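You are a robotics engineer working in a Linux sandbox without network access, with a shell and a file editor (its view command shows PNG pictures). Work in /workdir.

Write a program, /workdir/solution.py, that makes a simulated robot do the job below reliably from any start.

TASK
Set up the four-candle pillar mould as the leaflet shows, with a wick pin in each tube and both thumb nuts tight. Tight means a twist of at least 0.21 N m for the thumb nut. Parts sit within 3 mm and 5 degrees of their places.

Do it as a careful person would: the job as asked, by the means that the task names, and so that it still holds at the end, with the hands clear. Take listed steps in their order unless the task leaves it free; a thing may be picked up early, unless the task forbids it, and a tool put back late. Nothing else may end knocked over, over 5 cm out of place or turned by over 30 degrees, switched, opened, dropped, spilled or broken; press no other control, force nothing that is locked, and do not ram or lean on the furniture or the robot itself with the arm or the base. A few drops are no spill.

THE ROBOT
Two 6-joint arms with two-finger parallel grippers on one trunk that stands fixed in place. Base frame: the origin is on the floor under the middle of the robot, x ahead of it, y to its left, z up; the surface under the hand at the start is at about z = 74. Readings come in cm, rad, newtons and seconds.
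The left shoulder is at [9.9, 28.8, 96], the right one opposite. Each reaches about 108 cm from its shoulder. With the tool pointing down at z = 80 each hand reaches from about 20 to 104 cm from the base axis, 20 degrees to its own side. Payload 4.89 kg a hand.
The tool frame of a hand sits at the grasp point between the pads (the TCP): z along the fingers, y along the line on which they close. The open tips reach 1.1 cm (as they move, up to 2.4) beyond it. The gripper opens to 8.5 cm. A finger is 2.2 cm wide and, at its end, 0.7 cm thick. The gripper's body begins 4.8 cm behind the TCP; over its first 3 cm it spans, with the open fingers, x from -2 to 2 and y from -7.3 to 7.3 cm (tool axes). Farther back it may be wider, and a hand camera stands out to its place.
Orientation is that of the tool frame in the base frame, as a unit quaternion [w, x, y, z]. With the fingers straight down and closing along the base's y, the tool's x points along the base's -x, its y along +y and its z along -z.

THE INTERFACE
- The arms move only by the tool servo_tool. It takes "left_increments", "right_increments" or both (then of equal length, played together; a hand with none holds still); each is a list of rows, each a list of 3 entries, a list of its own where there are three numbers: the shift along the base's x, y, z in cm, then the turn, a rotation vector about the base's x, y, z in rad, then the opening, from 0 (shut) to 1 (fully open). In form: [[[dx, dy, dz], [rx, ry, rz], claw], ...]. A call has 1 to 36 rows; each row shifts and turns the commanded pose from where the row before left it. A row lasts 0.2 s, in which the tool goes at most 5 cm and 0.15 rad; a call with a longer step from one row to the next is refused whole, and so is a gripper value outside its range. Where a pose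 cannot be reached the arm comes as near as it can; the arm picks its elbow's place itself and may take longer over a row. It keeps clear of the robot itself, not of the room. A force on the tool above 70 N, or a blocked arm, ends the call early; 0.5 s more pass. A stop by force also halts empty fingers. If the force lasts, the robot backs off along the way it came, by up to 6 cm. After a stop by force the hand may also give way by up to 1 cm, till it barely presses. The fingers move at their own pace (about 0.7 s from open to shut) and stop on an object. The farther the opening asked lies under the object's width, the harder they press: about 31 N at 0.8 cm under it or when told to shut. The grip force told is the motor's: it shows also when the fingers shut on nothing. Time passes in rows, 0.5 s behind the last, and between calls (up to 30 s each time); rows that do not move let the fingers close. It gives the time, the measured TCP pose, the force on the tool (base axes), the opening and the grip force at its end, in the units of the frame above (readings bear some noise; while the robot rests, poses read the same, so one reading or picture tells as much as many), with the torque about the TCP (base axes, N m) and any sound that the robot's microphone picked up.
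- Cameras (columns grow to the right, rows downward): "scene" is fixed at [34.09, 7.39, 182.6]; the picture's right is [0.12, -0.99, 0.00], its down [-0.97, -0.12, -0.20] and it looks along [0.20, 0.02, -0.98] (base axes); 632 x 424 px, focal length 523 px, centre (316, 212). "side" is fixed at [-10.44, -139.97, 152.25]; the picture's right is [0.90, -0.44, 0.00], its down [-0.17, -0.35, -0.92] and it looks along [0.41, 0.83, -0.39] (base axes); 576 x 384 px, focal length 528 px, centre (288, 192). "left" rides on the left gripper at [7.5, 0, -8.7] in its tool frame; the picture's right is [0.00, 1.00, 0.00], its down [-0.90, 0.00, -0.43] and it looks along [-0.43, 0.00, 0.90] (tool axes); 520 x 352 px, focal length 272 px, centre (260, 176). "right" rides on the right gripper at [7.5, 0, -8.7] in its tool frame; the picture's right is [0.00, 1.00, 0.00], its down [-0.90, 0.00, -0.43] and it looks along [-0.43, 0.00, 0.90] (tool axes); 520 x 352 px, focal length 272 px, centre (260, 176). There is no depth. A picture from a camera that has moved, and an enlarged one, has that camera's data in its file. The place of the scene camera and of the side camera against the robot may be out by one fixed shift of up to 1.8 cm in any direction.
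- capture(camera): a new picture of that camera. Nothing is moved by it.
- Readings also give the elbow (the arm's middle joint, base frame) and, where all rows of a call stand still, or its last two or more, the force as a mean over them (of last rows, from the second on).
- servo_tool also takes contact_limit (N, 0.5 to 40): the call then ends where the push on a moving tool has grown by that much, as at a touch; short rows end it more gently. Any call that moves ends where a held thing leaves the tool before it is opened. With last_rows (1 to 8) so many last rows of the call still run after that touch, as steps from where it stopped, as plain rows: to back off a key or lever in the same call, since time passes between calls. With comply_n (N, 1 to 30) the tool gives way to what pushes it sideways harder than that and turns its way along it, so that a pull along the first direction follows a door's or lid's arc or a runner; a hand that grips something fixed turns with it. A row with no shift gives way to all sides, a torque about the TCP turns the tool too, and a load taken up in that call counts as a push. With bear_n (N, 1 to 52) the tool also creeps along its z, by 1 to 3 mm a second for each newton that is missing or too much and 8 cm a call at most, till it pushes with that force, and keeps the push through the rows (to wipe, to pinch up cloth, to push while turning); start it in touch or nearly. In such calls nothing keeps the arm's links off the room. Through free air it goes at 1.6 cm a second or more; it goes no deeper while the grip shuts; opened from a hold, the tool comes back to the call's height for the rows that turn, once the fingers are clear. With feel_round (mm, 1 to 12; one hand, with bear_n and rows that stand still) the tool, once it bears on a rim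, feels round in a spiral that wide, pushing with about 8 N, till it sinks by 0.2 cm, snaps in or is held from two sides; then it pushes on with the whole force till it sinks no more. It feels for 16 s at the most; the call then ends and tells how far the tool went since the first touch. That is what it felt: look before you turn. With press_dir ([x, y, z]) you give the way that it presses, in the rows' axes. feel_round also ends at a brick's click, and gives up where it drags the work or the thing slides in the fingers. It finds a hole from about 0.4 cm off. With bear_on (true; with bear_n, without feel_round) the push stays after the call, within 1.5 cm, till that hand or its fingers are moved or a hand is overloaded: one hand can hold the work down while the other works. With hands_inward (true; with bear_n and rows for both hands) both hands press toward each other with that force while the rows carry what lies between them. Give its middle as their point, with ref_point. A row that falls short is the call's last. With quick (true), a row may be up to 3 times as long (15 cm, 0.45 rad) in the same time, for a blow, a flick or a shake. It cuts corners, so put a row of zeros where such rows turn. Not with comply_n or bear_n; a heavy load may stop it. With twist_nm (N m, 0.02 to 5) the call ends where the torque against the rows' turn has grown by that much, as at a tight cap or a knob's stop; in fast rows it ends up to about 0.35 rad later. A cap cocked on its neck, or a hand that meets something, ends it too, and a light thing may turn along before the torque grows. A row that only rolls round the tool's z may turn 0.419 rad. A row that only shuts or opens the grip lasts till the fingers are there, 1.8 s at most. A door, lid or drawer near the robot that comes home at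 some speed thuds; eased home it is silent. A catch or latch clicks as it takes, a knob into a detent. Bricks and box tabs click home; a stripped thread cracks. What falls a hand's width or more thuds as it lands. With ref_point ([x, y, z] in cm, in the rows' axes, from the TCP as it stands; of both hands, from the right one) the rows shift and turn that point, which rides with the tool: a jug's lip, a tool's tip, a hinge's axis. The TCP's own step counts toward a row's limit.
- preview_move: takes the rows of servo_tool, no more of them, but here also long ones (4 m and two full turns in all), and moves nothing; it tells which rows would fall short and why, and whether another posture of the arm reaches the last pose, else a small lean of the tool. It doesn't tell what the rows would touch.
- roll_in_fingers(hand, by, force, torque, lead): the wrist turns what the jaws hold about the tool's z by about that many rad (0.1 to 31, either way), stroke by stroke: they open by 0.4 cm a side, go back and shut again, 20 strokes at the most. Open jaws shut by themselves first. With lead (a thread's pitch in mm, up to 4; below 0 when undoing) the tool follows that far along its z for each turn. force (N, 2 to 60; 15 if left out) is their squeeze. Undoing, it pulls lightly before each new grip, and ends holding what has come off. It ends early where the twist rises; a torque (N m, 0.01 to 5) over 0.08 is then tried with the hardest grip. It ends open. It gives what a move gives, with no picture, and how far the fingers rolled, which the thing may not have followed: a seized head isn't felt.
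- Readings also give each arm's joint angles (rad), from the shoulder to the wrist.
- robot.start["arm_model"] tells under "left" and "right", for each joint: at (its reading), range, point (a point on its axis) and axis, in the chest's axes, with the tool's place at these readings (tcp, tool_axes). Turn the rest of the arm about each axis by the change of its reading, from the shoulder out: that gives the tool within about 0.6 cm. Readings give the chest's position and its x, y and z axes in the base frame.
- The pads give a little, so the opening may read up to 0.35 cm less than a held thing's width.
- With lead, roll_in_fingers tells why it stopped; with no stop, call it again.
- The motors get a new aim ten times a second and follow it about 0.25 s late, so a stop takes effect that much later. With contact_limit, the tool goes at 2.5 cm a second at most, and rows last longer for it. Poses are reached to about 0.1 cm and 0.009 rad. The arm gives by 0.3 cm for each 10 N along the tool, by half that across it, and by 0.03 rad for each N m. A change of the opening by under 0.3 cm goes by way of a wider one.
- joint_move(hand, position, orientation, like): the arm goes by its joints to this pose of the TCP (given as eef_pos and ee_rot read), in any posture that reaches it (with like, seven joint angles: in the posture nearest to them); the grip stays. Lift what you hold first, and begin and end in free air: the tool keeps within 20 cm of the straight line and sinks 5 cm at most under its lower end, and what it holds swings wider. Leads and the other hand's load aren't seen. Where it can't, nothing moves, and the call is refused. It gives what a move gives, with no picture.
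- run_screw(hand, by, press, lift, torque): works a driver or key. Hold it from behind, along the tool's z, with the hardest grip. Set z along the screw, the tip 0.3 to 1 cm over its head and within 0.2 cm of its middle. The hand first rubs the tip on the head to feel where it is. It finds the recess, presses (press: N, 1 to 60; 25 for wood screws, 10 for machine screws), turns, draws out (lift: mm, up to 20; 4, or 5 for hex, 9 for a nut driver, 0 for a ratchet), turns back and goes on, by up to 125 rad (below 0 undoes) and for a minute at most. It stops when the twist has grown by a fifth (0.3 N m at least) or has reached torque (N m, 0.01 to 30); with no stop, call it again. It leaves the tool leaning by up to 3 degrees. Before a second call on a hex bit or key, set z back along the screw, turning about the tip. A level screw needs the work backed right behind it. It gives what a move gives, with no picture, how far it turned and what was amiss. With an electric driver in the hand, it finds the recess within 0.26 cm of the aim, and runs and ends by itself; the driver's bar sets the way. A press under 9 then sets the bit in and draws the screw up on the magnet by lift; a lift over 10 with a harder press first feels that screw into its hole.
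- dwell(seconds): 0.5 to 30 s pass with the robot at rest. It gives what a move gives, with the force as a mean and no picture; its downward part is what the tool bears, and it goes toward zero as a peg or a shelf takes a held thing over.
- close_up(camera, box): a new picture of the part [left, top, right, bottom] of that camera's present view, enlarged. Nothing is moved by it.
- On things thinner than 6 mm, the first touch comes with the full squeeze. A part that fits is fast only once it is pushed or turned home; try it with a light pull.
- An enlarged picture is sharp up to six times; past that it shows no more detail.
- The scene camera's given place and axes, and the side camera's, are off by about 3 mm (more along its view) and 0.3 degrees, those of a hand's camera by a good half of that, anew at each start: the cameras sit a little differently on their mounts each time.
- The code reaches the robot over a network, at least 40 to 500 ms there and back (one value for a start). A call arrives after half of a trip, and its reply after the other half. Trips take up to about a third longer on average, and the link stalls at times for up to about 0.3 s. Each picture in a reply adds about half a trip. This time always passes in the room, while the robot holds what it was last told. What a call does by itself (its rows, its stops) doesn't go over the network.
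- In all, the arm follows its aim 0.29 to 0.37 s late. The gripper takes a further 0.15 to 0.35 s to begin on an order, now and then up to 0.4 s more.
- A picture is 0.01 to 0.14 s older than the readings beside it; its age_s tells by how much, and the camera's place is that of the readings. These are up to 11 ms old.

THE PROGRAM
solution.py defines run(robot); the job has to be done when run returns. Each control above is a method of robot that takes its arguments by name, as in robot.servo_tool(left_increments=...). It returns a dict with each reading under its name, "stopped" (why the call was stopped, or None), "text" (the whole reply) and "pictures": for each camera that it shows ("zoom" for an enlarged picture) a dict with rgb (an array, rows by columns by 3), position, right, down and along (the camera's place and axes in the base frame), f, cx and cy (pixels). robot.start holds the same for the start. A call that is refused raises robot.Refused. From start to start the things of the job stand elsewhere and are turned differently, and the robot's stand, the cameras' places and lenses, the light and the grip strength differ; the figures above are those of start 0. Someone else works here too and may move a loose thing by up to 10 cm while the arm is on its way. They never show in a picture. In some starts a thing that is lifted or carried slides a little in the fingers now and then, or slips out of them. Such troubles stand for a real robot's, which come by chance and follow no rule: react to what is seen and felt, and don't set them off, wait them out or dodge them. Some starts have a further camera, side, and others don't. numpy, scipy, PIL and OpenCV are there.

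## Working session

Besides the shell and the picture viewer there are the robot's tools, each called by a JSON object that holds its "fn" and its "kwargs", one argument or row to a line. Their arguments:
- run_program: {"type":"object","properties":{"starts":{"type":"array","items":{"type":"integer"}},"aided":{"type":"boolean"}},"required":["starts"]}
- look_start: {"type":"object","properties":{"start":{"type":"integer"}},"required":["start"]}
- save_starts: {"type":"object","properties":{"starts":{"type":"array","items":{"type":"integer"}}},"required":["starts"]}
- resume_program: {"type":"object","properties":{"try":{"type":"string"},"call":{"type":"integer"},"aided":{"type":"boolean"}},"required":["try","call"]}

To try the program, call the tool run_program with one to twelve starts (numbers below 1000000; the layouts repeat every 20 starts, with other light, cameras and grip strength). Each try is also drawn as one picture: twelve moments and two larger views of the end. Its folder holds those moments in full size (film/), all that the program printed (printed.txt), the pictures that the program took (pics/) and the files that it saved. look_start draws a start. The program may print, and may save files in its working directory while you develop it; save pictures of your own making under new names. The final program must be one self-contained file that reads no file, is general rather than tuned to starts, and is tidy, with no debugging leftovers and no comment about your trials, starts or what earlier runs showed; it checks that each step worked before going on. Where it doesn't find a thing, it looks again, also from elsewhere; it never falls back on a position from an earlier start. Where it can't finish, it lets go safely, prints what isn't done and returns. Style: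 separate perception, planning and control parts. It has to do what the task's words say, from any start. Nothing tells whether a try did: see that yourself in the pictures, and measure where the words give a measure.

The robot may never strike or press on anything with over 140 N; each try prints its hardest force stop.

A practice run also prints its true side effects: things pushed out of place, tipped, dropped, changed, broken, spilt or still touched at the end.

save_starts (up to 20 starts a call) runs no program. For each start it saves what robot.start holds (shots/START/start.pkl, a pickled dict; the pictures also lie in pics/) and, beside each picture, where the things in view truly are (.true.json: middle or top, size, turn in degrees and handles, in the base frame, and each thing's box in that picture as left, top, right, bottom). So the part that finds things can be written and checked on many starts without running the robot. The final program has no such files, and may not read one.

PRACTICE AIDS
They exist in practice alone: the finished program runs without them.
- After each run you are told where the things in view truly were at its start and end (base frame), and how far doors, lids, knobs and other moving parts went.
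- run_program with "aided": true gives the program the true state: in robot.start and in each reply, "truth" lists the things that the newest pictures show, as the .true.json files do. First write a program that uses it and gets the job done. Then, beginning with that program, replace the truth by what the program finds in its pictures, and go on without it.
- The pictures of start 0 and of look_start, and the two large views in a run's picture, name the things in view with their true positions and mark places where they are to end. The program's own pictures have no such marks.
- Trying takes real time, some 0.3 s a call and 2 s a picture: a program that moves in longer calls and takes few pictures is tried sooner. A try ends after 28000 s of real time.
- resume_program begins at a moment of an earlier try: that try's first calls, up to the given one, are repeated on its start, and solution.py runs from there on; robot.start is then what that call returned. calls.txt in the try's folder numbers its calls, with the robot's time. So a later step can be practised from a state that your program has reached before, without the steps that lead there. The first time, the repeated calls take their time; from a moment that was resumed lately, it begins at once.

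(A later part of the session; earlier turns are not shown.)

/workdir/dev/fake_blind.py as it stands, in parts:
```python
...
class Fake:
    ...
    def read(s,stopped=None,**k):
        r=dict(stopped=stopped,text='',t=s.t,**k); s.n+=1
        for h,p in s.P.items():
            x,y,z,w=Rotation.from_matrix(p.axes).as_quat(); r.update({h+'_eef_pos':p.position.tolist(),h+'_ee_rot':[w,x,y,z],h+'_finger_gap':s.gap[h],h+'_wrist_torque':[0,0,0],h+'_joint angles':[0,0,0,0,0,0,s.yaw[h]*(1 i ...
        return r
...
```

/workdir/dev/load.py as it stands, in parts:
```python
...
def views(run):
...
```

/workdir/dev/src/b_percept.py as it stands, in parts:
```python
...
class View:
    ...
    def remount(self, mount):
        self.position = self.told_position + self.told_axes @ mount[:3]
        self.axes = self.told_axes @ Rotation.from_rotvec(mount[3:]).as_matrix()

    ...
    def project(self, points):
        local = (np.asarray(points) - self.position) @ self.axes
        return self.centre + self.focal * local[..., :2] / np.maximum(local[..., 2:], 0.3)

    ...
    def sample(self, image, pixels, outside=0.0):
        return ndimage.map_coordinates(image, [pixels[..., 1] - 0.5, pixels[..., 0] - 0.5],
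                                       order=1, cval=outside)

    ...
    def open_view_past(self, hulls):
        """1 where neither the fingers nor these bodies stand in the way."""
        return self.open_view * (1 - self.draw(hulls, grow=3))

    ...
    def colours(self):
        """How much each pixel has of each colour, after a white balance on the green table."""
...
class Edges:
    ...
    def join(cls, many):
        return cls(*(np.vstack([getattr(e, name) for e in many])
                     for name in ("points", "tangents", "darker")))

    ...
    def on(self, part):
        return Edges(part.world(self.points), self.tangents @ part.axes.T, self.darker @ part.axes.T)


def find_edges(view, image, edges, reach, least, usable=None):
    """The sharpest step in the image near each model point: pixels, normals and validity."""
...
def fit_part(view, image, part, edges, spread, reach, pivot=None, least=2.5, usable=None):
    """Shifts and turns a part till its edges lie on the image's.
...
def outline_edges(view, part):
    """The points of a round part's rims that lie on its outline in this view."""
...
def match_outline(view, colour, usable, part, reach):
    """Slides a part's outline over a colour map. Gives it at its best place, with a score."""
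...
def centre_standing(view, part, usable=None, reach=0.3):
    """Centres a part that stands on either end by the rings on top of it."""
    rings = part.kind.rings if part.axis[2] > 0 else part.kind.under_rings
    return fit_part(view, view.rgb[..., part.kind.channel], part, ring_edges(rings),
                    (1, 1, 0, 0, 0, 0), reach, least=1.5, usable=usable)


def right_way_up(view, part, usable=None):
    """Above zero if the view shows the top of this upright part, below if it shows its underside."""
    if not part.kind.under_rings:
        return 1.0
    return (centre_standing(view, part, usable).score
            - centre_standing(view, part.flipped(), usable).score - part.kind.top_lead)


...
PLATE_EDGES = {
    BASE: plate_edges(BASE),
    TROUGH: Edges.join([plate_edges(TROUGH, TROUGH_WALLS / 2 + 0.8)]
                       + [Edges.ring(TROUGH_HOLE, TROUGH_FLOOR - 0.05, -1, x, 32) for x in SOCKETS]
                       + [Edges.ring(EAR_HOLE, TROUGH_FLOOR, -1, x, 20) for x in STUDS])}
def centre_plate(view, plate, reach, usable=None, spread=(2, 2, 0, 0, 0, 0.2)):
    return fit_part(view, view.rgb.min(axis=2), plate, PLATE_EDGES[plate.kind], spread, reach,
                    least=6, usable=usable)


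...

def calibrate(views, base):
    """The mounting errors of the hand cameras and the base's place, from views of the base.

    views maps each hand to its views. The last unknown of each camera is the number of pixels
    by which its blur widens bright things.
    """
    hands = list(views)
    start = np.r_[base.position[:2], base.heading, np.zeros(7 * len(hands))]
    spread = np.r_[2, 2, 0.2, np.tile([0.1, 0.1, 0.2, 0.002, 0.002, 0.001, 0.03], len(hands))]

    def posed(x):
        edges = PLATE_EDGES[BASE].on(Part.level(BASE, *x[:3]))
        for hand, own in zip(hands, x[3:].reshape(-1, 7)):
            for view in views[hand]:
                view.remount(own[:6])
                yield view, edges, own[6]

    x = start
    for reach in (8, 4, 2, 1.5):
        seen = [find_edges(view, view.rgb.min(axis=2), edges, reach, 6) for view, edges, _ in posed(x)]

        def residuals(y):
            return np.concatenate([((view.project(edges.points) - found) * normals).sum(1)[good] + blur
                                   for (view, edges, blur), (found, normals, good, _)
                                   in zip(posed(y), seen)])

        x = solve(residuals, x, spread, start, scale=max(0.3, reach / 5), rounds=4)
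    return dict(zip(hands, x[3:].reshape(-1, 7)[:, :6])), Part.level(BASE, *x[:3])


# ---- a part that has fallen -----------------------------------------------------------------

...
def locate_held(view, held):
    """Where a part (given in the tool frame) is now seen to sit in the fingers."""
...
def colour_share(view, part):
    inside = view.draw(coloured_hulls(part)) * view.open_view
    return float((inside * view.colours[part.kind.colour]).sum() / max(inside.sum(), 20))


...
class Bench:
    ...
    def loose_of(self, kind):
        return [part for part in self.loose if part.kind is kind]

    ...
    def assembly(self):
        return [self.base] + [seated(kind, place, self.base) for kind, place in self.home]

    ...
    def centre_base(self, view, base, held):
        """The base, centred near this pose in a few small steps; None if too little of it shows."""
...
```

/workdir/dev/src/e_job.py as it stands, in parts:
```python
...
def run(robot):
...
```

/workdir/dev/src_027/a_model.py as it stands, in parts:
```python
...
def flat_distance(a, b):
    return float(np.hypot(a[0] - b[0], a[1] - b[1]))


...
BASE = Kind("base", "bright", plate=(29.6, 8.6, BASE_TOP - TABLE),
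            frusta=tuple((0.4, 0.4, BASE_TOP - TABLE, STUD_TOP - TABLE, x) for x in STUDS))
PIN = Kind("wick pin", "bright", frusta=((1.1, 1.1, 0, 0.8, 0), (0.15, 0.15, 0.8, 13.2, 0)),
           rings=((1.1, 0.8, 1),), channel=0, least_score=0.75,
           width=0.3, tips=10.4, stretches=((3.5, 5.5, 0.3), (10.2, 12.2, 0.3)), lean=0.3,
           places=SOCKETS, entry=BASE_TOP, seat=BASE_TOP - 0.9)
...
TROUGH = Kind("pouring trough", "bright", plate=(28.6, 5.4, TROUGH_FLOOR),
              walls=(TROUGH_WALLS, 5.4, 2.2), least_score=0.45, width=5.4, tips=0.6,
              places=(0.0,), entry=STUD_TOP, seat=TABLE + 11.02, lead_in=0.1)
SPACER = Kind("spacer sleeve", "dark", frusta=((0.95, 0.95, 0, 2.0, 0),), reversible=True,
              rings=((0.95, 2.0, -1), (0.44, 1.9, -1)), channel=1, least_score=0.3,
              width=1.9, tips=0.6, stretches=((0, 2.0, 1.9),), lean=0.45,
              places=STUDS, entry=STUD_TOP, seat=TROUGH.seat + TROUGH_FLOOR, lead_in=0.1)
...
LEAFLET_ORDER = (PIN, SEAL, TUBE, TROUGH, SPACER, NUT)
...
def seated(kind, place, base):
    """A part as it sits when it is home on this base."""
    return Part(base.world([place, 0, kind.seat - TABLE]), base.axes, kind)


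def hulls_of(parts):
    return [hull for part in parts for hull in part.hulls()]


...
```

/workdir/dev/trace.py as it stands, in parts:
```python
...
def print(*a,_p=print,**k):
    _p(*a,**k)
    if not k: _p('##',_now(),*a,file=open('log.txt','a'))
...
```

```bash
cd /workdir/dev; python3 blur.py > blur.txt; wc -l blur.txt; tail -40 blur.txt; awk '$3<0.7' blur.txt | wc -l; sed -n 1,315p src/a_model.py | sed -n 1,140p
```

```text
144 blur.txt
shots/5064             score 0.97  gamma: long 0.39 short 0.22 sigma 0.78 | linear: long 0.16 short -0.03 sigma 0.65
shots/2                score 0.97  gamma: long 0.22 short 0.24 sigma 0.79 | linear: long -0.04 short 0.01 sigma 0.63
shots/5036             score 0.97  gamma: long 0.37 short 0.26 sigma 0.79 | linear: long 0.10 short 0.01 sigma 0.74
shots/5061             score 0.97  gamma: long 0.05 short 0.21 sigma 0.79 | linear: long -0.15 short 0.05 sigma 0.55
shots/5014             score 0.89  gamma: long 0.38 short 0.59 sigma 0.80 | linear: long 0.09 short 0.36 sigma 0.72
shots/8                score 0.91  gamma: long 0.05 short -0.43 sigma 0.82 | linear: long -0.27 short -0.78 sigma 0.72
shots/5027             score 0.97  gamma: long 0.19 short 0.22 sigma 0.82 | linear: long -0.07 short -0.03 sigma 0.66
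shots/5071             score 0.98  gamma: long 0.08 short 0.07 sigma 0.83 | linear: long -0.15 short -0.20 sigma 0.63
runs/027_start1412     score 0.91  gamma: long 0.37 short 0.48 sigma 0.84 | linear: long 0.06 short 0.19 sigma 0.74
runs/028_start1412     score 0.91  gamma: long 0.37 short 0.48 sigma 0.84 | linear: long 0.06 short 0.19 sigma 0.74
runs/026_start49       score 0.97  gamma: long 0.09 short -0.03 sigma 0.84 | linear: long -0.23 short -0.28 sigma 0.73
shots/7                score 0.69  gamma: long 0.50 short 0.90 sigma 0.84 | linear: long 0.18 short 0.59 sigma 0.77
shots/5032             score 0.92  gamma: long 0.24 short 0.62 sigma 0.84 | linear: long -0.02 short 0.42 sigma 0.69
shots/5019             score 0.88  gamma: long -0.02 short -0.53 sigma 0.85 | linear: long -0.32 short -0.86 sigma 0.66
runs/027_start811      score 0.98  gamma: long 0.28 short 0.25 sigma 0.85 | linear: long -0.02 short -0.03 sigma 0.72
shots/5041             score 0.88  gamma: long 0.30 short 0.48 sigma 0.86 | linear: long 0.05 short 0.26 sigma 0.66
shots/5075             score 0.81  gamma: long 0.42 short 0.82 sigma 0.86 | linear: long 0.12 short 0.55 sigma 0.73
runs/028_start1545     score 0.81  gamma: long 0.46 short 0.66 sigma 0.87 | linear: long 0.17 short 0.40 sigma 0.70
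shots/1                score 0.73  gamma: long 0.43 short 0.62 sigma 0.87 | linear: long 0.06 short 0.30 sigma 0.74
shots/5026             score 0.59  gamma: long 0.48 short 0.64 sigma 0.88 | linear: long 0.09 short 0.32 sigma 0.80
shots/5081             score 0.51  gamma: long 0.53 short 1.06 sigma 0.88 | linear: long 0.19 short 0.76 sigma 0.69
shots/5067             score 0.98  gamma: long 0.25 short -0.14 sigma 0.88 | linear: long -0.05 short -0.43 sigma 0.74
shots/9                score 0.89  gamma: long 0.16 short -0.42 sigma 0.88 | linear: long -0.16 short -0.76 sigma 0.83
shots/5088             score 0.98  gamma: long 0.21 short 0.22 sigma 0.88 | linear: long -0.12 short -0.11 sigma 0.78
shots/5040             score 0.97  gamma: long 0.08 short -0.35 sigma 0.88 | linear: long -0.22 short -0.61 sigma 0.78
runs/027_start1289     score 0.89  gamma: long -0.00 short -0.44 sigma 0.88 | linear: long -0.38 short -0.88 sigma 0.90
shots/5003             score 0.97  gamma: long 0.34 short 0.36 sigma 0.90 | linear: long 0.03 short 0.03 sigma 0.72
shots/5073             score 0.73  gamma: long 0.47 short 0.93 sigma 0.90 | linear: long 0.11 short 0.69 sigma 0.76
shots/5085             score 0.98  gamma: long 0.03 short -0.33 sigma 0.91 | linear: long -0.26 short -0.62 sigma 0.80
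shots/5023             score 0.97  gamma: long 0.13 short -0.31 sigma 0.92 | linear: long -0.19 short -0.62 sigma 0.81
shots/5022             score 0.49  gamma: long 0.68 short 1.07 sigma 0.92 | linear: long 0.28 short 0.72 sigma 0.80
runs/028_start1523     score 0.51  gamma: long 0.64 short 1.18 sigma 0.92 | linear: long 0.30 short 0.83 sigma 0.79
shots/5010             score 0.68  gamma: long 0.47 short 0.46 sigma 0.94 | linear: long 0.07 short 0.10 sigma 0.81
shots/5008             score 0.99  gamma: long 0.32 short 0.33 sigma 0.94 | linear: long -0.06 short -0.06 sigma 0.82
shots/5062             score 0.92  gamma: long 0.02 short -0.28 sigma 0.95 | linear: long -0.36 short -0.70 sigma 0.84
runs/026_start105      score 0.60  gamma: long 0.52 short 0.87 sigma 0.96 | linear: long 0.17 short 0.53 sigma 0.88
runs/028_start1566     score 0.52  gamma: long 0.77 short 0.92 sigma 0.96 | linear: long 0.41 short 0.58 sigma 0.80
shots/5059             score 0.96  gamma: long 0.27 short -0.23 sigma 0.99 | linear: long -0.08 short -0.65 sigma 0.85
shots/17               score 0.85  gamma: long 0.09 short 0.50 sigma 1.00 | linear: long -0.13 short 0.32 sigma 0.63
shots/14               score 0.51  gamma: long 0.67 short 0.71 sigma 1.09 | linear: long 0.20 short 0.30 sigma 0.96
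9
"""Sets up the four-candle pillar mould in the order of its leaflet.

Wick pins, seals, tubes, pouring trough, spacer sleeves, thumb nuts. Lengths are in cm and
angles in rad, in the robot's base frame. The file has four parts: the shapes of the kit and
of the gripper, perception, planning, and control.
"""
from contextlib import suppress
from dataclasses import dataclass, field, replace
from functools import cached_property
from itertools import chain, product

import cv2
import numpy as np
from scipy import ndimage
from scipy.spatial import cKDTree
from scipy.spatial.transform import Rotation

# =============================================================================================
# Shapes
# =============================================================================================

UP = np.array([0.0, 0.0, 1.0])
POINTING_DOWN = Rotation.from_quat([0, 1, 0, 0])


def unit(v):
    return v / np.linalg.norm(v, axis=-1, keepdims=True)


def flat_distance(a, b):
    return float(np.hypot(a[0] - b[0], a[1] - b[1]))


def wrapped(angle):
    return (angle + np.pi) % (2 * np.pi) - np.pi


def rotation_between(a, b):
    normal = np.cross(a, b)
    return normal / max(np.linalg.norm(normal), 1e-9) * np.arccos(np.clip(a @ b, -1, 1))


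def spokes(count):
    angles = np.linspace(0, 2 * np.pi, count, endpoint=False)
    return np.c_[np.cos(angles), np.sin(angles), np.zeros(count)]


def box_corners(low, high):
    return np.array([[x, y, z] for x in (low[0], high[0]) for y in (low[1], high[1])
                     for z in (low[2], high[2])])


@dataclass(eq=False)
class Pose:
    """A place and three axes (columns).

    For the TCP, yaw 0 has the camera on the robot's side, and a tilt above 0 raises the camera.
    """
    position: np.ndarray
    axes: np.ndarray = field(default_factory=lambda: np.eye(3))

    @classmethod
    def of_tool(cls, position, yaw=0.0, tilt=0.0, roll=0.0):
        rotation = Rotation.from_euler("ZYX", [yaw, tilt, roll]) * POINTING_DOWN
        return cls(np.array(position, float), rotation.as_matrix())

    @property
    def tool_angles(self):
        return (Rotation.from_matrix(self.axes) * POINTING_DOWN.inv()).as_euler("ZYX")

    @property
    def axis(self):
        return self.axes[:, 2]

    @property
    def heading(self):
        return float(np.arctan2(self.axes[1, 0], self.axes[0, 0]))

    def world(self, local):
        return self.position + np.asarray(local, float) @ self.axes.T

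    def local(self, world):
        return (np.asarray(world, float) - self.position) @ self.axes

    def shifted(self, shift):
        return replace(self, position=self.position + shift)

    def drawn_back(self, distance):
        return self.shifted(-distance * self.axis)

    def at_height(self, z):
        return self.shifted((z - self.position[2]) * UP)

    def turned(self, turn, about):
        matrix = Rotation.from_rotvec(turn).as_matrix()
        return replace(self, position=about + matrix @ (self.position - about), axes=matrix @ self.axes)

    def relative_to(self, frame):
        return replace(self, position=frame.local(self.position), axes=frame.axes.T @ self.axes)

    def carried_by(self, frame):
        return replace(self, position=frame.world(self.position), axes=frame.axes @ self.axes)


# ---- the kit --------------------------------------------------------------------------------

TABLE = 74.0
BASE_TOP = TABLE + 1.6
STUD_TOP = TABLE + 15.05
PIN_TOP = TABLE + 13.9
SOCKETS = (-8.1, -2.7, 2.7, 8.1)
STUDS = (-12.8, 12.8)
TROUGH_FLOOR, TROUGH_WALLS, TROUGH_HOLE, EAR_HOLE = 0.9, 21.8, 1.6, 0.46


@dataclass(frozen=True, eq=False)
class Kind:
    """One kind of part, in a frame at the middle of its underside, with z up."""
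    name: str
    colour: str
    frusta: tuple = ()        # lower radius, upper radius, lower height, upper height, x
    plate: tuple = ()         # length, width, height
    walls: tuple = ()         # length, width, height
    reversible: bool = False  # both ends are alike
    rings: tuple = ()         # sharp circles seen from above: radius, height, +1 if brighter inside
    under_rings: tuple = ()   # those seen when it is upside down
    top_lead: float = 0.0     # by how much the former outscore the latter when it is upright
    channel: int = 0          # the colour channel in which the rings stand out
    least_score: float = 0.0  # the share of the rings that shows when it stands on the table
    width: float = 0.0        # where the fingers hold it when it stands
    tips: float = 0.0         # height of the finger tips then
    stretches: tuple = ()     # where they can hold it when it has fallen: from, to, width
    lean: float = 0.1         # from how far aslant it still settles on its end
    places: tuple = ()        # where it goes, along the base
    entry: float = 0.0        # height of its underside when it first meets what it goes onto
    seat: float = 0.0         # height of its underside when it is home
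    lead_in: float = 0.45     # how far past its entry it has to be before it may be pushed

    @cached_property
    def hulls(self):
```

```bash
cd /workdir/dev; cat margins.py; cat trace.py; cat hook.py; cat src/d_control.py
```

```text
exec(open("load.py").read())
import os
from multiprocessing import Pool
def one(run):
    out=[]
    for n,v in views(run).items():
        if v.label=='pick' and v.gap>8 and v.bench.loose:
            t=min(v.bench.loose,key=lambda p:flat_distance(p.position,v.tool.position))
            if flat_distance(t.position,v.tool.position)>3: continue
            if t.kind is TROUGH:
                out.append((t.kind.name,run[8:],n,1,1,centre_plate(v,t,.5,v.open_view_past(hulls_of(v.bench.assembly()))).score,1,1)); continue
            usable=v.open_view_past(hulls_of(v.bench.assembly()+v.bench.loose_of(TROUGH)))
            m=match_outline(v,v.colours[t.kind.colour],usable,t,5); c=centre_standing(v,m,usable)
            f=any(flat_distance(p.position,t.position)<1.8 for p in standing_parts(v,t.kind,usable))
            out.append((t.kind.name,run[8:],n,m.score,table_around(v,m,usable),c.score,right_way_up(v,c,usable),f))
    return out
if __name__=='__main__':
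    runs=[r for r in sorted(glob.glob('../runs/02[0-9]*')) if os.path.exists(r+'/rec.pkl')]
    A=sum(Pool(4).map(one,runs),[])
    for k in LEAFLET_ORDER:
        B=[a for a in A if a[0]==k.name]; print(k.name,len(B),'least',k.least_score,'missed',[(b[1],b[2]) for b in B if not b[7]][:14])
        for i,nm in zip((3,4,5,6),('outline','around','rings','up')): print('   ',nm,np.sort([b[i] for b in B if not(b[1]=='026_start35' and 270<b[2]<330)])[:10].round(2))
import sys as _sys, traceback as _tb
_S={}
def _f(a,n=2): return '['+' '.join(f'{x:.{n}f}' for x in np.ravel(a))+']'
def _dump(p): return p and (p.kind.name,p.position,p.axes,p.score)
def _wrap(cls,name):
    def deco(g):
        f=getattr(cls,name); setattr(cls,name,lambda self,*a,**k:g(f,self,*a,**k))
    return deco
def _now():
    _S['t']=_S['r'].last.get('t') or _S.get('t'); return f"[{_S['r'].n} {_S['t']}]"
@_wrap(Arm,'look')
def _(f,s):
    v=f(s); j=_S['job']; b=j.bench; _S['truth']=_S['r'].last.get('truth',[])
    fr=_sys._getframe(2); label=fr.f_code.co_name
    if label=='look_from': label=fr.f_back.f_code.co_name
    keep('view',label=label,n=_S['r'].n,h=s.side,gap=s.gap,mount=s.mount,held=_dump(s.held),base=b and _dump(b.base),home=b and [(k.name,p) for k,p in b.home],loose=b and [_dump(p) for p in b.loose])
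    return v
@_wrap(Arm,'feel_to')
def _(f,s,goal,*a,**k):
    r=f(s,goal,*a,**k)
    if r: log('     touch',_now(),'tcp',_f(s.pose.position),'goal z %.2f'%goal.position[2],'foot',s.held and _f(_S['job'].bench.base.local(s.load.position)+[0,0,74]),'F',s.reading[s.side+'_ft_force'],a)
    return r
def _true(kind,p):
    T=[x for x in _S.get('truth',[]) if kind.name[-4:] in x['name']]
    if not T: return ''
    x=min(T,key=lambda x:np.linalg.norm(p-x['centre'])); return f" true {x['centre']} tilt {x.get('tilt')}"
@_wrap(Job,'take')
def _(f,s,g):
    p=g.part; log(_now(),'TAKE',p.kind.name,s.arm.side,_f(p.middle,1),'%.2f'%p.score,'stray'*p.stray,'ang',_f(np.degrees(g.pose.tool_angles[:2]),0),'room %.2f gap %.1f'%(g.room,g.gap),_true(p.kind,p.middle)); f(s,g)
    log('     got gap',s.arm.gap,'N',s.arm.reading[s.arm.side+'_grasp_force'],'held',_f(s.arm.held.position),_f(s.arm.held.axis))
@_wrap(Job,'hand_over')
def _(f,s):
    f(s); log('     HANDED',_now(),s.arm.side,s.arm.gap,_f(s.arm.held.waist),_f(s.arm.held.axis))
@_wrap(Job,'set_down')
def _(f,s):
    k=s.arm.held.kind; f(s); log('     SETDOWN',_now(),_f(s.focus,1),_true(k,s.focus))
@_wrap(Arm,'release')
def _(f,s):
    if s.load.lowest<TABLE+1.5 and s.held.kind is not PIN or s.pose.axis[2]>-.9: log('     release ang',_f(np.degrees(s.pose.tool_angles[:2]),0),'slant %.0f low %.2f'%(np.degrees(s.load.slant),s.load.lowest))
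    f(s)
@_wrap(Job,'look_round')
def _(f,s,spot,kind,**k):
    log('   round',_now(),kind.name,_f(spot,1),k); f(s,spot,kind,**k)
@_wrap(Arm,'can_reach')
def _(f,s,g):
    r=f(s,g)
    if not r: log('     no reach',_f(g.position,1),_f(np.degrees(g.tool_angles[:2]),0))
    return r
for _n in ('feel_round','spin'):
    def _g(f,s,*a,_n=_n):
        f(s,*a); log('    ',_n,_now(),'foot',_f(_S['job'].bench.base.local(s.load.position)+[0,0,74]),'F',s.reading[s.side+'_ft_force'])
    _wrap(Arm,_n)(_g)
@_wrap(Arm,'roll')
def _(f,s,*a):
    r=f(s,*a); log('     ROLL',_now(),a,r,_f(s.pose.position)); return r
@_wrap(Arm,'bears_twist')
def _(f,s):
    y=s.pose.tool_angles[0]; n=_S['r'].n; r=f(s)
    log('     TWIST',_now(),r,[(q['stopped'] and q['stopped'][:30],q[s.side+'_wrist_torque'][2],q[s.side+'_grasp_force'],q[s.side+'_finger_gap']) for q in _S['r'].hist[n-_S['r'].n:]],'turned %.3f'%(y-s.pose.tool_angles[0])); return r
@_wrap(Job,'inspect')
def _(f,s,kind,place):
    r=f(s,kind,place); p=seated(kind,place,s.bench.base).middle; log('     inspect',r,_f(p,1),_true(kind,p)); return r
_fs=find_stray
def find_stray(views,kind,known,centre):
    keep('stray',n=_S['r'].n,kind=kind.name,known=[_dump(p) for p in known],centre=centre)
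    p=_fs(views,kind,known,centre); log('     stray',_now(),p and (_f(p.middle),_f(p.axis),'%.2f'%p.score,_true(kind,p.middle))); return p
@_wrap(Job,'insert')
def _(f,s,place):
    f(s,place); log('     IN',_now(),place,'foot',_f(s.bench.base.local(s.arm.load.position)+[0,0,74]))
_lh=locate_held
def locate_held(view,held,*a,**k):
    r=_lh(view,held,*a,**k); T=[x for x in _S['r'].last.get('truth',[]) if held.kind.name[-4:] in x['name']]
    t=''
    if T:
        x=min(T,key=lambda x:np.linalg.norm(view.tool.world(held.middle)-x['centre'])); t=f" true mid {_f(view.tool.local(x['centre']))} tilt {x.get('tilt')}"
    if r.score<0.45 or np.linalg.norm(r.middle-held.middle)>0.45: log('     hold',_now(),'mid',_f(r.middle),'axis',_f(r.axis[:2],3),'%.2f'%r.score,t)
    return r
_cl=carrying_level
def carrying_level(way,held,gap,bench):
    r=_cl(way,held,gap,bench); log('     level %.0f'%(r-74)); return r
@_wrap(Job,'check_hold')
def _(f,s,view):
    h=s.arm.held; f(s,view)
    if s.arm.held is not h and np.linalg.norm(s.arm.held.middle-h.middle)>.15: log('     SLID',_now(),_f(s.arm.held.middle-h.middle),_f(s.arm.held.axis))
@_wrap(Bench,'follow_base')
def _(f,s,view,held=None):
    b=s.base; r=f(s,view,held)
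    if not r or flat_distance(b.position,s.base.position)>0.05: log('     base',_now(),r,_f(s.base.position[:2]-b.position[:2]),'%.4f %.2f'%(s.base.heading-b.heading,s.base.score))
    return r
@_wrap(Job,'survey')
def _(f,s):
    f(s); log(_now(),'survey',_f(s.bench.base.position),[len(s.bench.loose_of(k)) for k in LEAFLET_ORDER],[_f(a.mount,3) for a in s.arms.values()])
def print(*a,_p=print,**k):
    _p(*a,**k)
    if not k: _p('##',_now(),*a,file=open('log.txt','a'))
_init=Job.__init__
def _i(s,robot): _init(s,robot); _S['job']=s
Job.__init__=_i
_run=run
def run(robot):
    _S['r']=_Spy(robot)
    try: _run(_S['r'])
    except BaseException: log(_tb.format_exc()); raise
    finally: log('END',_now(),'real %.0f'%(_tm.time()-_T0))
EXTRA=False


# ---- development hooks ----
import pickle as _pk, time as _tm
_LOG=[]; _T0=_tm.time()
def log(*a): print(*a,file=open("log.txt","a"))
def keep(tag,**d):
    _pk.dump(dict(tag=tag,**d),open('rec.pkl','ab'))
class _Spy:
    def __init__(s,robot): s._r=robot; s.start=robot.start; s.Refused=robot.Refused; s.n=0; s.last=robot.start; s.hist=[]
    def __getattr__(s,name):
        f=getattr(s._r,name)
        def g(**k):
            r=f(**k); s.n+=1; s.last=r if name!='preview_move' else s.last
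            d={a:b for a,b in r.items() if a!='pictures'}
            s.hist.append(d)
            pics={c:dict(p,rgb=cv2.imencode('.png',p['rgb'])[1].tobytes()) for c,p in (r.get('pictures') or {}).items()}
            keep('call',n=s.n,name=name,args=k,reply=d,pics=pics)
            extra=[l for l in r['text'].split('\n') if not l.startswith(('left_','right_','chest','t:','left joints','right joints','stops so far','truth'))]
            if name not in('capture','close_up','preview_move') and (any('changed by as much' not in l for l in extra+[r['stopped']] if l)): log(f"   [{s.n} t={r.get('t')}] {name}",r['stopped'] and r['stopped'][:70],[l[:400] for l in extra if l!=r['stopped'] and 'changed by as much' not in l])
            return r
        return g


# =============================================================================================
# Control
# =============================================================================================

STILL = [0.0, 0.0, 0.0]
TOUCH = 4.0
THREAD_PITCH_MM = 1.25
SNUG, TIGHT = 0.1, 0.32


class Setback(Exception):
    """A step didn't work; it can be begun again."""


class OutOfReach(Setback):
    """The arm stopped short of where it was sent."""


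class Impasse(Exception):
    """The job can't go on."""


class Arm:
    """One arm with its gripper and camera."""

    def __init__(self, robot, side):
        self.robot, self.side = robot, side
        self.reading = robot.start
        self.opening = min(self.gap / FULL_GAP, 1.0)
        self.mount = np.zeros(6)
        self.held = None
        self.held_as_seen = None
        self.reach_margin = 0.6
        self.shoulder = np.add(robot.start["chest position"], robot.start["arm_model"][side]["point"][0])

    @property
    def pose(self):
        w, x, y, z = self.reading[f"{self.side}_ee_rot"]
        return Pose(np.array(self.reading[f"{self.side}_eef_pos"], float),
                    Rotation.from_quat([x, y, z, w]).as_matrix())

    @property
    def winding(self):
        """The whole turns of the wrist that the pose's yaw doesn't tell."""
        joints = self.reading[f"{self.side}_joint angles"]
        yaw = np.sign(self.shoulder[1]) * (joints[-1] - joints[0])
        return 2 * np.pi * round((yaw - self.pose.tool_angles[0]) / (2 * np.pi))

    @property
    def gap(self):
        return float(self.reading[f"{self.side}_finger_gap"])

    @property
    def load(self):
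        """The held part where it now is."""
        return self.held.carried_by(self.pose)

    def grips(self, kind):
        return self.gap > max(kind.width - 0.5, 0.12)

    def look(self):
        picture = self.robot.capture(camera=self.side)["pictures"][self.side]
        return View(picture, self.gap, self.mount)

    def can_reach(self, goal):
        """Whether the arm gets to the pose above this one, and down to it."""
        poses = poses_between(self.pose, aloft(goal, self.held), np.linspace(0, 1, 4), self.winding)
        rows = rows_through(poses + [goal], self.opening)
        return "every row is in reach" in self.robot.preview_move(**{f"{self.side}_increments": rows})

    def servo(self, rows, **options):
        self.reading = self.robot.servo_tool(**{f"{self.side}_increments": rows}, **options)
        stopped = self.reading["stopped"] or ""
        if self.held and "left the tool" in stopped:
            self.reading = self.robot.dwell(seconds=1.0)
        if self.held and not self.grips(self.held.kind):
            name, self.held = self.held.kind.name, None
            raise Setback(f"the {name} slipped out of the fingers")
        if self.held and "left the tool" in stopped:
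            raise Setback(f"the {self.held.kind.name} slid in the fingers")
        if not stopped and "out of reach" in self.reading["text"]:
            self.reach_margin = min(self.reach_margin + 0.4, 2.0)
            raise OutOfReach(f"the {self.side} arm fell short")
        return bool(stopped)

    def play(self, rows, **options):
        """Runs the rows and comes to rest. Tells whether something stopped them."""
        rows = rows + [[STILL, STILL, self.opening]] * 2
        return any(self.servo(rows[first:first + 36], **options) for first in range(0, len(rows), 36))

    def way_to(self, goal, stride):
        return straight_path(self.pose, goal, stride, self.winding)

    def move(self, goal, stride=4.5, **options):
        return self.play(rows_through([self.pose] + self.way_to(goal, stride), self.opening), **options)

    def fly(self, goal, stride=4.2):
        """Goes through free air, keeping within the arm's reach all the way."""
        way = [within_reach(self.shoulder, pose, self.reach_margin)
               for pose in self.way_to(goal, stride)]
        if self.play(rows_through([self.pose] + way, self.opening)):
            raise Setback("the arm was stopped on its way")

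    def rise(self, level=SAFE_LEVEL):
        above = aloft(self.pose, self.held, level)
        if above.position[2] > self.pose.position[2] + 0.6:
            self.fly(above, 3.0)

    def travel(self, goal, gap=None):
        """Rises above everything, if it isn't there yet, and goes to a pose up there."""
        self.rise()
        if gap is not None:
            self.opening = min(gap / FULL_GAP, 1.0)
        self.fly(goal)

    def carry(self, goal, bench):
        """Brings the load to a pose above everything, low over the table, so that it can't fall far."""
        level = carrying_level([self.pose] + self.way_to(goal, 1.5), self.held, self.gap, bench)
        self.rise(level)
        self.fly(aloft(goal, self.held, level), 3.6)
        self.rise()

    def feel_to(self, goal, stride=0.45, force=TOUCH):
        """Goes slowly, ready to stop at a touch. Tells whether it touched."""
        return self.move(goal, stride=stride, contact_limit=force)

    def settle(self, goal, tolerance, slant=0.015):
        """Closes in on a pose nearby by small corrections."""
        for _ in range(5):
            pose = self.pose
            point = self.held.position if self.held else np.zeros(3)
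            miss = goal.world(point) - pose.world(point)
            turn = Rotation.from_matrix(goal.axes @ pose.axes.T).as_rotvec()
            if np.linalg.norm(turn) < slant:
                if np.hypot(*miss[:2]) < tolerance and abs(miss[2]) < 0.2:
                    return
                turn = np.zeros(3)
            gain = 1.0 if np.linalg.norm(miss) > 0.4 else 0.7
            if self.feel_to(pose.turned(gain * turn, pose.world(point)).shifted(gain * miss)):
                return

    def feel_round(self):
        """Bears lightly on a rim and feels round till the held part sinks."""
        self.servo([[STILL, STILL, self.opening]] * 2, bear_n=5, feel_round=4)

    def spin(self, angle):
        """Turns the held part about its own axis while bearing lightly on it."""
        count = int(np.ceil(angle / 0.14))
        self.play([[STILL, (self.pose.axis * angle / count).tolist(), self.opening]] * count,
                  bear_n=4, ref_point=(self.load.position - self.pose.position).tolist())

    def roll(self, angle, torque):
        """Runs a nut along its thread till it takes this torque. Gives the angle rolled."""
        rolled = 0.0
        for _ in range(4):
            self.reading = self.robot.roll_in_fingers(hand=self.side, by=angle - rolled, torque=torque,
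                                                      lead=np.sign(angle) * THREAD_PITCH_MM)
            self.opening = self.gap / FULL_GAP
            rolled += np.sign(angle) * abs(self.reading["fingers rolled"])
            stopped = self.reading["stopped"] or ""
            if "nothing" in stopped:
                raise Setback("the thumb nut left the fingers")
            if stopped or abs(rolled) > abs(angle) - 1:
                break
        return abs(rolled)

    def bears_twist(self):
        """Grips a nut hard and turns slowly by one of its facets. Tells whether it held against that."""
        self.set_jaws(0)
        self.play([[STILL, (0.018 * self.pose.axis).tolist(), 0]] * 34, twist_nm=TIGHT)
        held = "torque grew" in (self.reading["stopped"] or "")
        self.set_jaws(NUT.width + 1.6)
        return held

    def set_jaws(self, gap):
        self.opening = min(gap / FULL_GAP, 1.0)
        self.servo([[STILL, STILL, self.opening]])

    def release(self):
        self.held = None
        self.set_jaws(self.gap + 1.3)
```

```bash
cd /workdir/dev; cat > margins2.py <<'E'
exec(open("load.py").read())
import os,sys
from multiprocessing import Pool
cv2.setNumThreads(1)
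def sigma(v,base):
    image=v.rgb.min(2)
    found,normals,good,vis=find_edges(v,image,PLATE_EDGES[BASE].on(base),2.5,4)
    off=np.arange(-6,6.01,.25); P=v.sample(image,found[good][:,None]+off[:,None]*normals[good][:,None],np.nan); P=np.nanmedian(P,0)
    r=((found-v.project(PLATE_EDGES[BASE].on(base).points))*normals).sum(1)[good]
    return (P.max()-P.min())/(-np.diff(P).min()/.25)/2.507, np.mean(np.clip(r,-1,1))
def home_score(view,part):
    if part.kind is SPACER:
        seen = fit_part(view, -view.rgb.mean(axis=2), part, outline_edges(view, part),(1, 1, 0, 0, 0, 0), 0.3, least=3)
    elif part.kind is TROUGH: seen = centre_plate(view, part, 0.4)
    else: seen = centre_standing(view, part)
    return seen.score,flat_distance(seen.position,part.position),colour_share(view,part)
def one(run):
    V=views(run); out={s:{} for s in('right','left')}
    L=list(V.values())
    for i,v in enumerate(L):
        o=out[v.rec['h']]
        add=lambda k,x:o.setdefault(k,[]).append(x)
        if v.label in('insert','inspect','reach_for_nut','look_at_base'):
            b=v.bench.centre_base(v,v.bench.base,v.held)
            if b: add('base',b.score); add('dbase',-flat_distance(b.position,v.bench.base.position))
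            if b and len(v.bench.home)<8 and b.score>.5: s=sigma(v,b); add('sigma',s[0]); add('wide',s[1])
        if v.label=='inspect' and i+1<len(L):
            for k,p in L[i+1].bench.home-v.bench.home:
                h=home_score(v,seated(k,p,v.bench.base)); add('H'+k.name[-4:],h[0]); add('Hd',-h[1]); add('Hc'+'p'*(k is PIN),h[2])
        if v.label in('pick','look_closely') and v.gap>8 and v.bench.loose:
            t=min(v.bench.loose,key=lambda p:flat_distance(p.position,v.tool.position))
            if flat_distance(t.position,v.tool.position)>3: continue
            if t.kind is TROUGH: add('Sough',centre_plate(v,t,.5,v.open_view_past(hulls_of(v.bench.assembly()))).score); continue
            usable=v.open_view_past(hulls_of(v.bench.assembly()+v.bench.loose_of(TROUGH)))
            m=match_outline(v,v.colours[t.kind.colour],usable,t,5)
            if m.score>.3: c=centre_standing(v,m,usable); add('S'+t.kind.name[-4:],c.score); add('up',right_way_up(v,c,usable))
        if v.label=='pick' and v.held: add('h'+v.held.kind.name[-4:],locate_held(v,v.held).score)
    return [(np.median(o.get('sigma',[0])),run[8:]+' '+s[0],o) for s,o in out.items()]
if __name__=='__main__':
    runs=[r for r in sorted(glob.glob('../runs/02[4-9]*')) if os.path.exists(r+'/rec.pkl')]
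    A=sorted(sum(Pool(2).map(one,runs),[]),key=lambda a:a[:2])
    N=[k.name[-4:] for k in LEAFLET_ORDER]
    keys=['base','dbase']+['S'+n for n in N]+['up']+['H'+n for n in N]+['Hd','Hc','Hcp']+['h'+n for n in N[:4]]
    print([k.least_score for k in LEAFLET_ORDER])
    print(' '*28+' '.join('%5s'%k for k in keys))
    for s,r,o in A:
        if o: print('%-17s %.2f %5.2f'%(r,s,np.median(o.get('wide',[0]))),' '.join('%5.2f'%min(o[k]) if k in o else '     ' for k in keys))
E
time python3 margins2.py
```

```text
[0.75, 0.35, 0.35, 0.45, 0.3, 0.6]
                             base dbase S pin Sseal Stube Sough Seeve S nut    up H pin Hseal Htube Hough Heeve H nut    Hd    Hc   Hcp h pin hseal htube hough
024_start37 r     0.00  0.00  0.79 -0.08              0.78  0.91  0.50  0.94  0.29              0.53  0.80  0.64       -0.16  0.62                    0.61  0.83
024_start49 r     0.00  0.00  0.89 -0.16              0.93        0.60  0.89  0.30              0.68        0.57       -0.06  0.64                    0.63      
025_start40 r     0.00  0.00  0.90 -0.06              0.88  0.94  0.49  0.94  0.30              0.59  0.83  0.69       -0.13  0.55                    0.66  0.85
026_start49 r     0.00  0.00  0.84 -0.14              0.94        0.55  0.79  0.23              0.66        0.62       -0.12  0.64                    0.63      
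028_start1501 r   0.00  0.00  0.82 -0.12              0.75  0.99  0.56  0.90  0.21              0.56  0.74  0.79       -0.10  0.61                    0.60  0.82
028_start1637 r   0.00  0.00  0.88 -0.09              0.72  0.95  0.45  0.95  0.30              0.56  0.80  0.77       -0.14  0.60                    0.61  0.80
025_start72 l     0.41 -0.02  0.96 -0.06  0.94  0.74                          0.52  0.71  0.69                         -0.08  0.89  0.91  0.92  0.75            
028_start1637 l   0.44  0.02  0.98 -0.06  0.94  0.65                          0.47  0.65  0.70                         -0.09  0.88  0.87  0.90  0.77            
024_start37 l     0.44  0.04  0.97 -0.06  0.90  0.70                          0.63  0.79  0.66                         -0.09  0.88  0.88  0.90  0.76            
024_start35 r     0.48  0.07  0.82 -0.13  0.94  0.84  0.85        0.52  0.98  0.31  0.81  0.75  0.58        0.74       -0.08  0.61  0.93  0.96  0.82  0.49      
026_start35 r     0.48  0.03  0.82 -0.08  0.96  0.81  0.78        0.55  0.97  0.31  0.65  0.74  0.57        0.73       -0.17  0.58  0.93  0.94  0.77  0.51      
025_start46 l     0.49  0.03  0.99 -0.07  0.94  0.70                          0.42  0.65  0.69                         -0.12  0.87  0.94  0.94  0.78            
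025_start44 l     0.51 -0.01  0.99 -0.10  0.92  0.71                          0.46  0.73  0.74                         -0.11  0.88  0.95  0.94  0.81            
026_start35 l     0.52  0.11  0.99 -0.06  0.98  0.70        0.97              0.55  0.62  0.66        0.83             -0.09  0.62  0.95  0.98  0.82        0.80
024_start35 l     0.53  0.11  0.95 -0.06  0.92  0.73        0.97              0.43  0.56  0.69        0.82             -0.09  0.62  0.95  0.96  0.82        0.82
025_start46 r     0.56  0.11  0.89 -0.08  0.92        0.85  0.97  0.32  0.98  0.32  0.73        0.60  0.81  0.65       -0.17  0.61  0.94  0.98        0.64  0.83
026_start43 r     0.60  0.10  0.90 -0.11  0.96        0.84  0.93  0.59  0.98  0.28  0.58        0.62  0.79  0.66       -0.13  0.59  0.94  0.98        0.55  0.81
028_start1584 r   0.61  0.08  0.77 -0.08  0.94  0.88  0.85  0.96  0.52  0.97  0.31  0.62  0.71  0.62  0.79  0.65       -0.18  0.55  0.95  0.94  0.77  0.56  0.81
025_start43 r     0.64  0.09  0.90 -0.08  0.98        0.89  0.90  0.49  0.95  0.32  0.71        0.61  0.79  0.65       -0.17  0.59  0.95  0.96        0.67  0.74
028_start1613 l   0.65  0.14  0.96 -0.08  1.00  0.80                          0.52  0.50  0.67                         -0.07  0.89  0.96  0.94  0.80            
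025_start38 r     0.65  0.20  0.87 -0.14        0.88  0.89        0.71  0.98  0.34        0.79  0.64        0.68       -0.10  0.57              0.79  0.64      
024_start33 r     0.67  0.11  0.90 -0.11  0.96  0.80  0.83  0.88  0.59  0.99  0.34  0.54  0.71  0.66  0.78  0.61       -0.11  0.58  0.96  0.94  0.73  0.34  0.69
028_start1613 r   0.68  0.07  0.89 -0.11  0.96  0.78  0.75  0.82  0.56  0.92  0.28  0.50  0.77  0.58  0.73  0.57       -0.15  0.63  0.98  0.98  0.78  0.46  0.68
025_start44 r     0.69  0.12  0.90 -0.11  0.94  0.70  0.82  0.95  0.50  0.97  0.29  0.52  0.79  0.68  0.79  0.61       -0.17  0.60  0.96  0.96  0.76  0.51  0.76
024_start33 l     0.71  0.21  0.98 -0.10  0.96  0.68                          0.46  0.56  0.69                         -0.13  0.88  0.99  0.98  0.78            
025_start38 l     0.73  0.14  0.94 -0.08  0.98  0.60        0.81  0.67        0.22  0.52  0.69        0.70  0.72       -0.11  0.63  0.97  0.96  0.83        0.63
028_start1412 l   0.75  0.13  0.98 -0.07  0.98  0.67                          0.47  0.50  0.74                         -0.11  0.87  0.97  0.94  0.73            
028_start1545 l   0.81  0.14  0.90 -0.09  0.96  0.68  0.91  0.77  0.55  0.85  0.41  0.48  0.71  0.67  0.66  0.57       -0.15  0.63  0.99  0.98  0.79  0.56  0.75
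025_start39 l     0.83  0.15  0.97 -0.07  0.94  0.66                          0.26  0.48  0.65                         -0.11  0.83  0.99  0.96  0.80            
024_start49 l     0.83  0.12  0.86 -0.11  0.96  0.71  0.94  0.78  0.59        0.45  0.50  0.65  0.74  0.64  0.57       -0.17  0.63  0.98  0.92  0.81  0.53  0.66
026_start49 l     0.84  0.13  0.92 -0.17  0.96  0.58  0.92  0.84  0.57        0.27  0.50  0.61  0.70  0.71  0.51       -0.20  0.63  0.97  0.94  0.77  0.60  0.68
028_start1501 l   0.87  0.18  0.89 -0.09  0.96  0.70  1.00                    0.36  0.46  0.71  0.72                   -0.09  0.64  0.99  0.96  0.79  0.60      
028_start1584 l   0.87  0.20  1.00 -0.03  0.98  0.60                          0.44  0.48  0.58                         -0.14  0.84  1.00  0.94  0.73            
028_start1545 r   0.87  0.21  0.90 -0.08  0.98        0.92        0.58  0.83  0.20  0.52        0.68        0.60       -0.11  0.62  1.00  0.96        0.64      
026_start105 l    0.92  0.20  0.87 -0.11  0.98  0.47  0.88  0.69  0.56  0.65  0.26  0.46  0.59  0.73  0.61  0.57       -0.17  0.61  0.99  0.98  0.83  0.61  0.64
028_start1412 r   0.92  0.21  0.69 -0.11  0.96  0.83  0.85  0.61  0.57  0.67  0.25  0.42  0.80  0.72  0.58  0.56       -0.12  0.51  0.99  0.94  0.86  0.63  0.63
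025_start105 l    0.93  0.23  0.90 -0.11  0.96  0.56  0.89  0.63  0.66  0.68  0.20  0.44  0.65  0.75  0.59  0.52       -0.17  0.61  0.99  0.96  0.78  0.56  0.68
025_start39 r     0.93  0.19  0.89 -0.12  0.96        0.89  0.62  0.60  0.70  0.21  0.50        0.68  0.62  0.53       -0.13  0.62  0.99  0.98        0.45  0.61
025_start43 l     0.95  0.15  0.92 -0.08  0.98  0.57                          0.25  0.46  0.60                         -0.10  0.84  0.98  0.96  0.76            
026_start43 l     0.95  0.23  0.86 -0.10  0.94  0.67                          0.29  0.48  0.66                         -0.12  0.83  0.99  0.98  0.81            
025_start72 r     0.96  0.24  0.72 -0.13  0.98  0.52  0.80  0.58  0.39  0.61  0.21  0.44  0.70  0.73  0.56  0.53       -0.17  0.55  1.00  0.90  0.82  0.59  0.56
025_start40 l     0.97  0.13  0.87 -0.08  0.96  0.50  0.77                    0.33  0.38  0.64  0.80                   -0.09  0.65  0.99  0.96  0.77  0.59      
026_start105 r    0.98  0.21  0.90 -0.08  0.96        0.91        0.56  0.57  0.20  0.44        0.69        0.55       -0.09  0.61  1.00  0.92        0.63      
025_start105 r    0.99  0.22  0.90 -0.10  0.96        0.93        0.59  0.62  0.24  0.40        0.69        0.58       -0.13  0.59  1.00  0.96        0.68      
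real	0m30.354s
user	0m49.940s
sys	0m4.688s
```

```bash
cd /workdir/dev; cat > tmp.py <<'E'
exec(open("margins2.py").read().split("def one")[0])
src=open('src/b_percept.py').read(); i=src.index('def calibrate'); exec(src[i:src.index('# ---- a part that has fallen')].replace('7)[:, :6]','7)'))
def one(run):
    V=list(views(run).values())
    S=[v for v in V if v.label in('survey','<listcomp>')]
    if len(S)<10: return []
    ob={s:[v for v in S if v.rec['h']==s][1:5] for s in('right','left')}
    m,b=calibrate(ob,S[0].bench.base); out=[]
    for s in ob:
        for v in ob[s]: v.remount(m[s][:6])
        sg=[sigma(v,b) for v in ob[s]]
        tb=ob[s][2].rgb[...,1]; n=np.median(np.abs(tb-cv2.GaussianBlur(tb,(0,0),1.5))[ob[s][2].colours['green']>.9])*1.48
        out.append((np.median([x[0] for x in sg]),run[8:],s,m[s][6],np.array(sg)[:,0],n))
    return out
runs=[r for r in sorted(glob.glob('../runs/02[4-9]*')) if os.path.exists(r+'/rec.pkl')]
for o in sorted(sum(Pool(2).map(one,runs),[]),key=lambda o:o[0]): print('%.2f %s %s blur %.2f'%o[:4],o[4],'noise %.2f'%o[5])
E
python3 tmp.py
```

```text
0.40 025_start72 left blur 0.03 [0.359 0.439 0.37  0.437] noise 1.07
0.44 024_start37 left blur 0.08 [0.493 0.447 0.419 0.442] noise 1.00
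0.45 028_start1637 left blur 0.06 [0.483 0.446 0.457 0.448] noise 1.01
0.46 028_start1501 right blur 0.07 [0.467 0.463 0.437 0.468] noise 1.07
0.47 028_start1637 right blur 0.11 [0.41  0.482 0.46  0.475] noise 1.04
0.49 025_start46 left blur 0.12 [0.466 0.516 0.459 0.505] noise 1.06
0.49 026_start35 right blur 0.06 [0.584 0.494 0.413 0.49 ] noise 1.01
0.50 024_start35 right blur 0.09 [0.617 0.505 0.456 0.486] noise 1.02
0.53 025_start44 left blur 0.04 [0.664 0.525 0.474 0.533] noise 1.03
0.53 026_start35 left blur 0.13 [0.504 0.561 0.491 0.557] noise 1.03
0.54 025_start46 right blur 0.10 [0.609 0.547 0.498 0.534] noise 1.06
0.55 024_start35 left blur 0.14 [0.49  0.543 0.592 0.567] noise 1.03
0.57 025_start40 right blur 0.14 [0.564 0.582 0.497 0.572] noise 1.01
0.61 025_start43 right blur 0.18 [0.58  0.627 0.591 0.631] noise 1.00
0.63 026_start43 right blur 0.13 [0.638 0.632 0.547 0.618] noise 1.00
0.64 025_start38 right blur 0.15 [0.621 0.666 0.608 0.667] noise 0.90
0.65 028_start1584 right blur 0.12 [0.763 0.645 0.584 0.646] noise 0.97
0.65 024_start33 right blur 0.16 [0.67  0.646 0.66  0.632] noise 0.94
0.66 028_start1613 left blur 0.19 [0.647 0.676 0.616 0.664] noise 0.98
0.67 024_start37 right blur 0.15 [0.775 0.656 0.674 0.663] noise 0.95
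0.69 028_start1613 right blur 0.16 [0.691 0.695 0.681 0.683] noise 0.96
0.71 024_start33 left blur 0.19 [0.679 0.699 0.716 0.734] noise 0.92
0.71 025_start44 right blur 0.16 [0.795 0.71  0.719 0.703] noise 0.91
0.74 025_start38 left blur 0.22 [0.727 0.732 0.77  0.757] noise 0.97
0.77 028_start1412 left blur 0.17 [0.835 0.732 0.801 0.716] noise 0.93
0.80 025_start39 left blur 0.23 [0.797 0.796 0.848 0.809] noise 0.92
0.81 028_start1545 left blur 0.16 [0.852 0.812 0.745 0.808] noise 0.90
0.83 024_start49 left blur 0.17 [0.851 0.827 0.829 0.805] noise 0.89
0.83 026_start49 left blur 0.20 [0.834 0.822 0.862 0.816] noise 0.89
0.84 028_start1501 left blur 0.26 [0.832 0.851 0.891 0.826] noise 0.99
0.84 028_start1584 left blur 0.25 [0.838 0.847 0.881 0.836] noise 0.87
0.86 028_start1545 right blur 0.23 [0.849 0.873 0.888 0.856] noise 0.97
0.87 024_start49 right blur 0.21 [0.869 0.866 0.931 0.86 ] noise 0.86
0.87 026_start49 right blur 0.26 [0.901 0.873 0.867 0.864] noise 0.86
0.90 028_start1412 right blur 0.28 [0.904 0.881 0.96  0.902] noise 0.86
0.92 026_start105 left blur 0.24 [0.906 0.929 0.948 0.88 ] noise 0.92
0.92 025_start39 right blur 0.28 [0.944 0.904 0.926 0.916] noise 0.92
0.92 025_start43 left blur 0.28 [0.911 0.913 0.969 0.934] noise 0.98
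0.93 026_start43 left blur 0.28 [0.913 0.926 0.956 0.941] noise 0.99
0.93 025_start105 left blur 0.32 [0.937 0.933 0.988 0.874] noise 0.92
0.95 025_start72 right blur 0.29 [0.946 0.945 0.998 0.939] noise 0.95
0.95 025_start40 left blur 0.25 [0.928 0.97  1.014 0.926] noise 0.89
0.96 025_start105 right blur 0.30 [0.943 0.981 1.005 0.945] noise 0.91
0.99 026_start105 right blur 0.27 [1.005 0.957 1.018 0.969] noise 0.91
```

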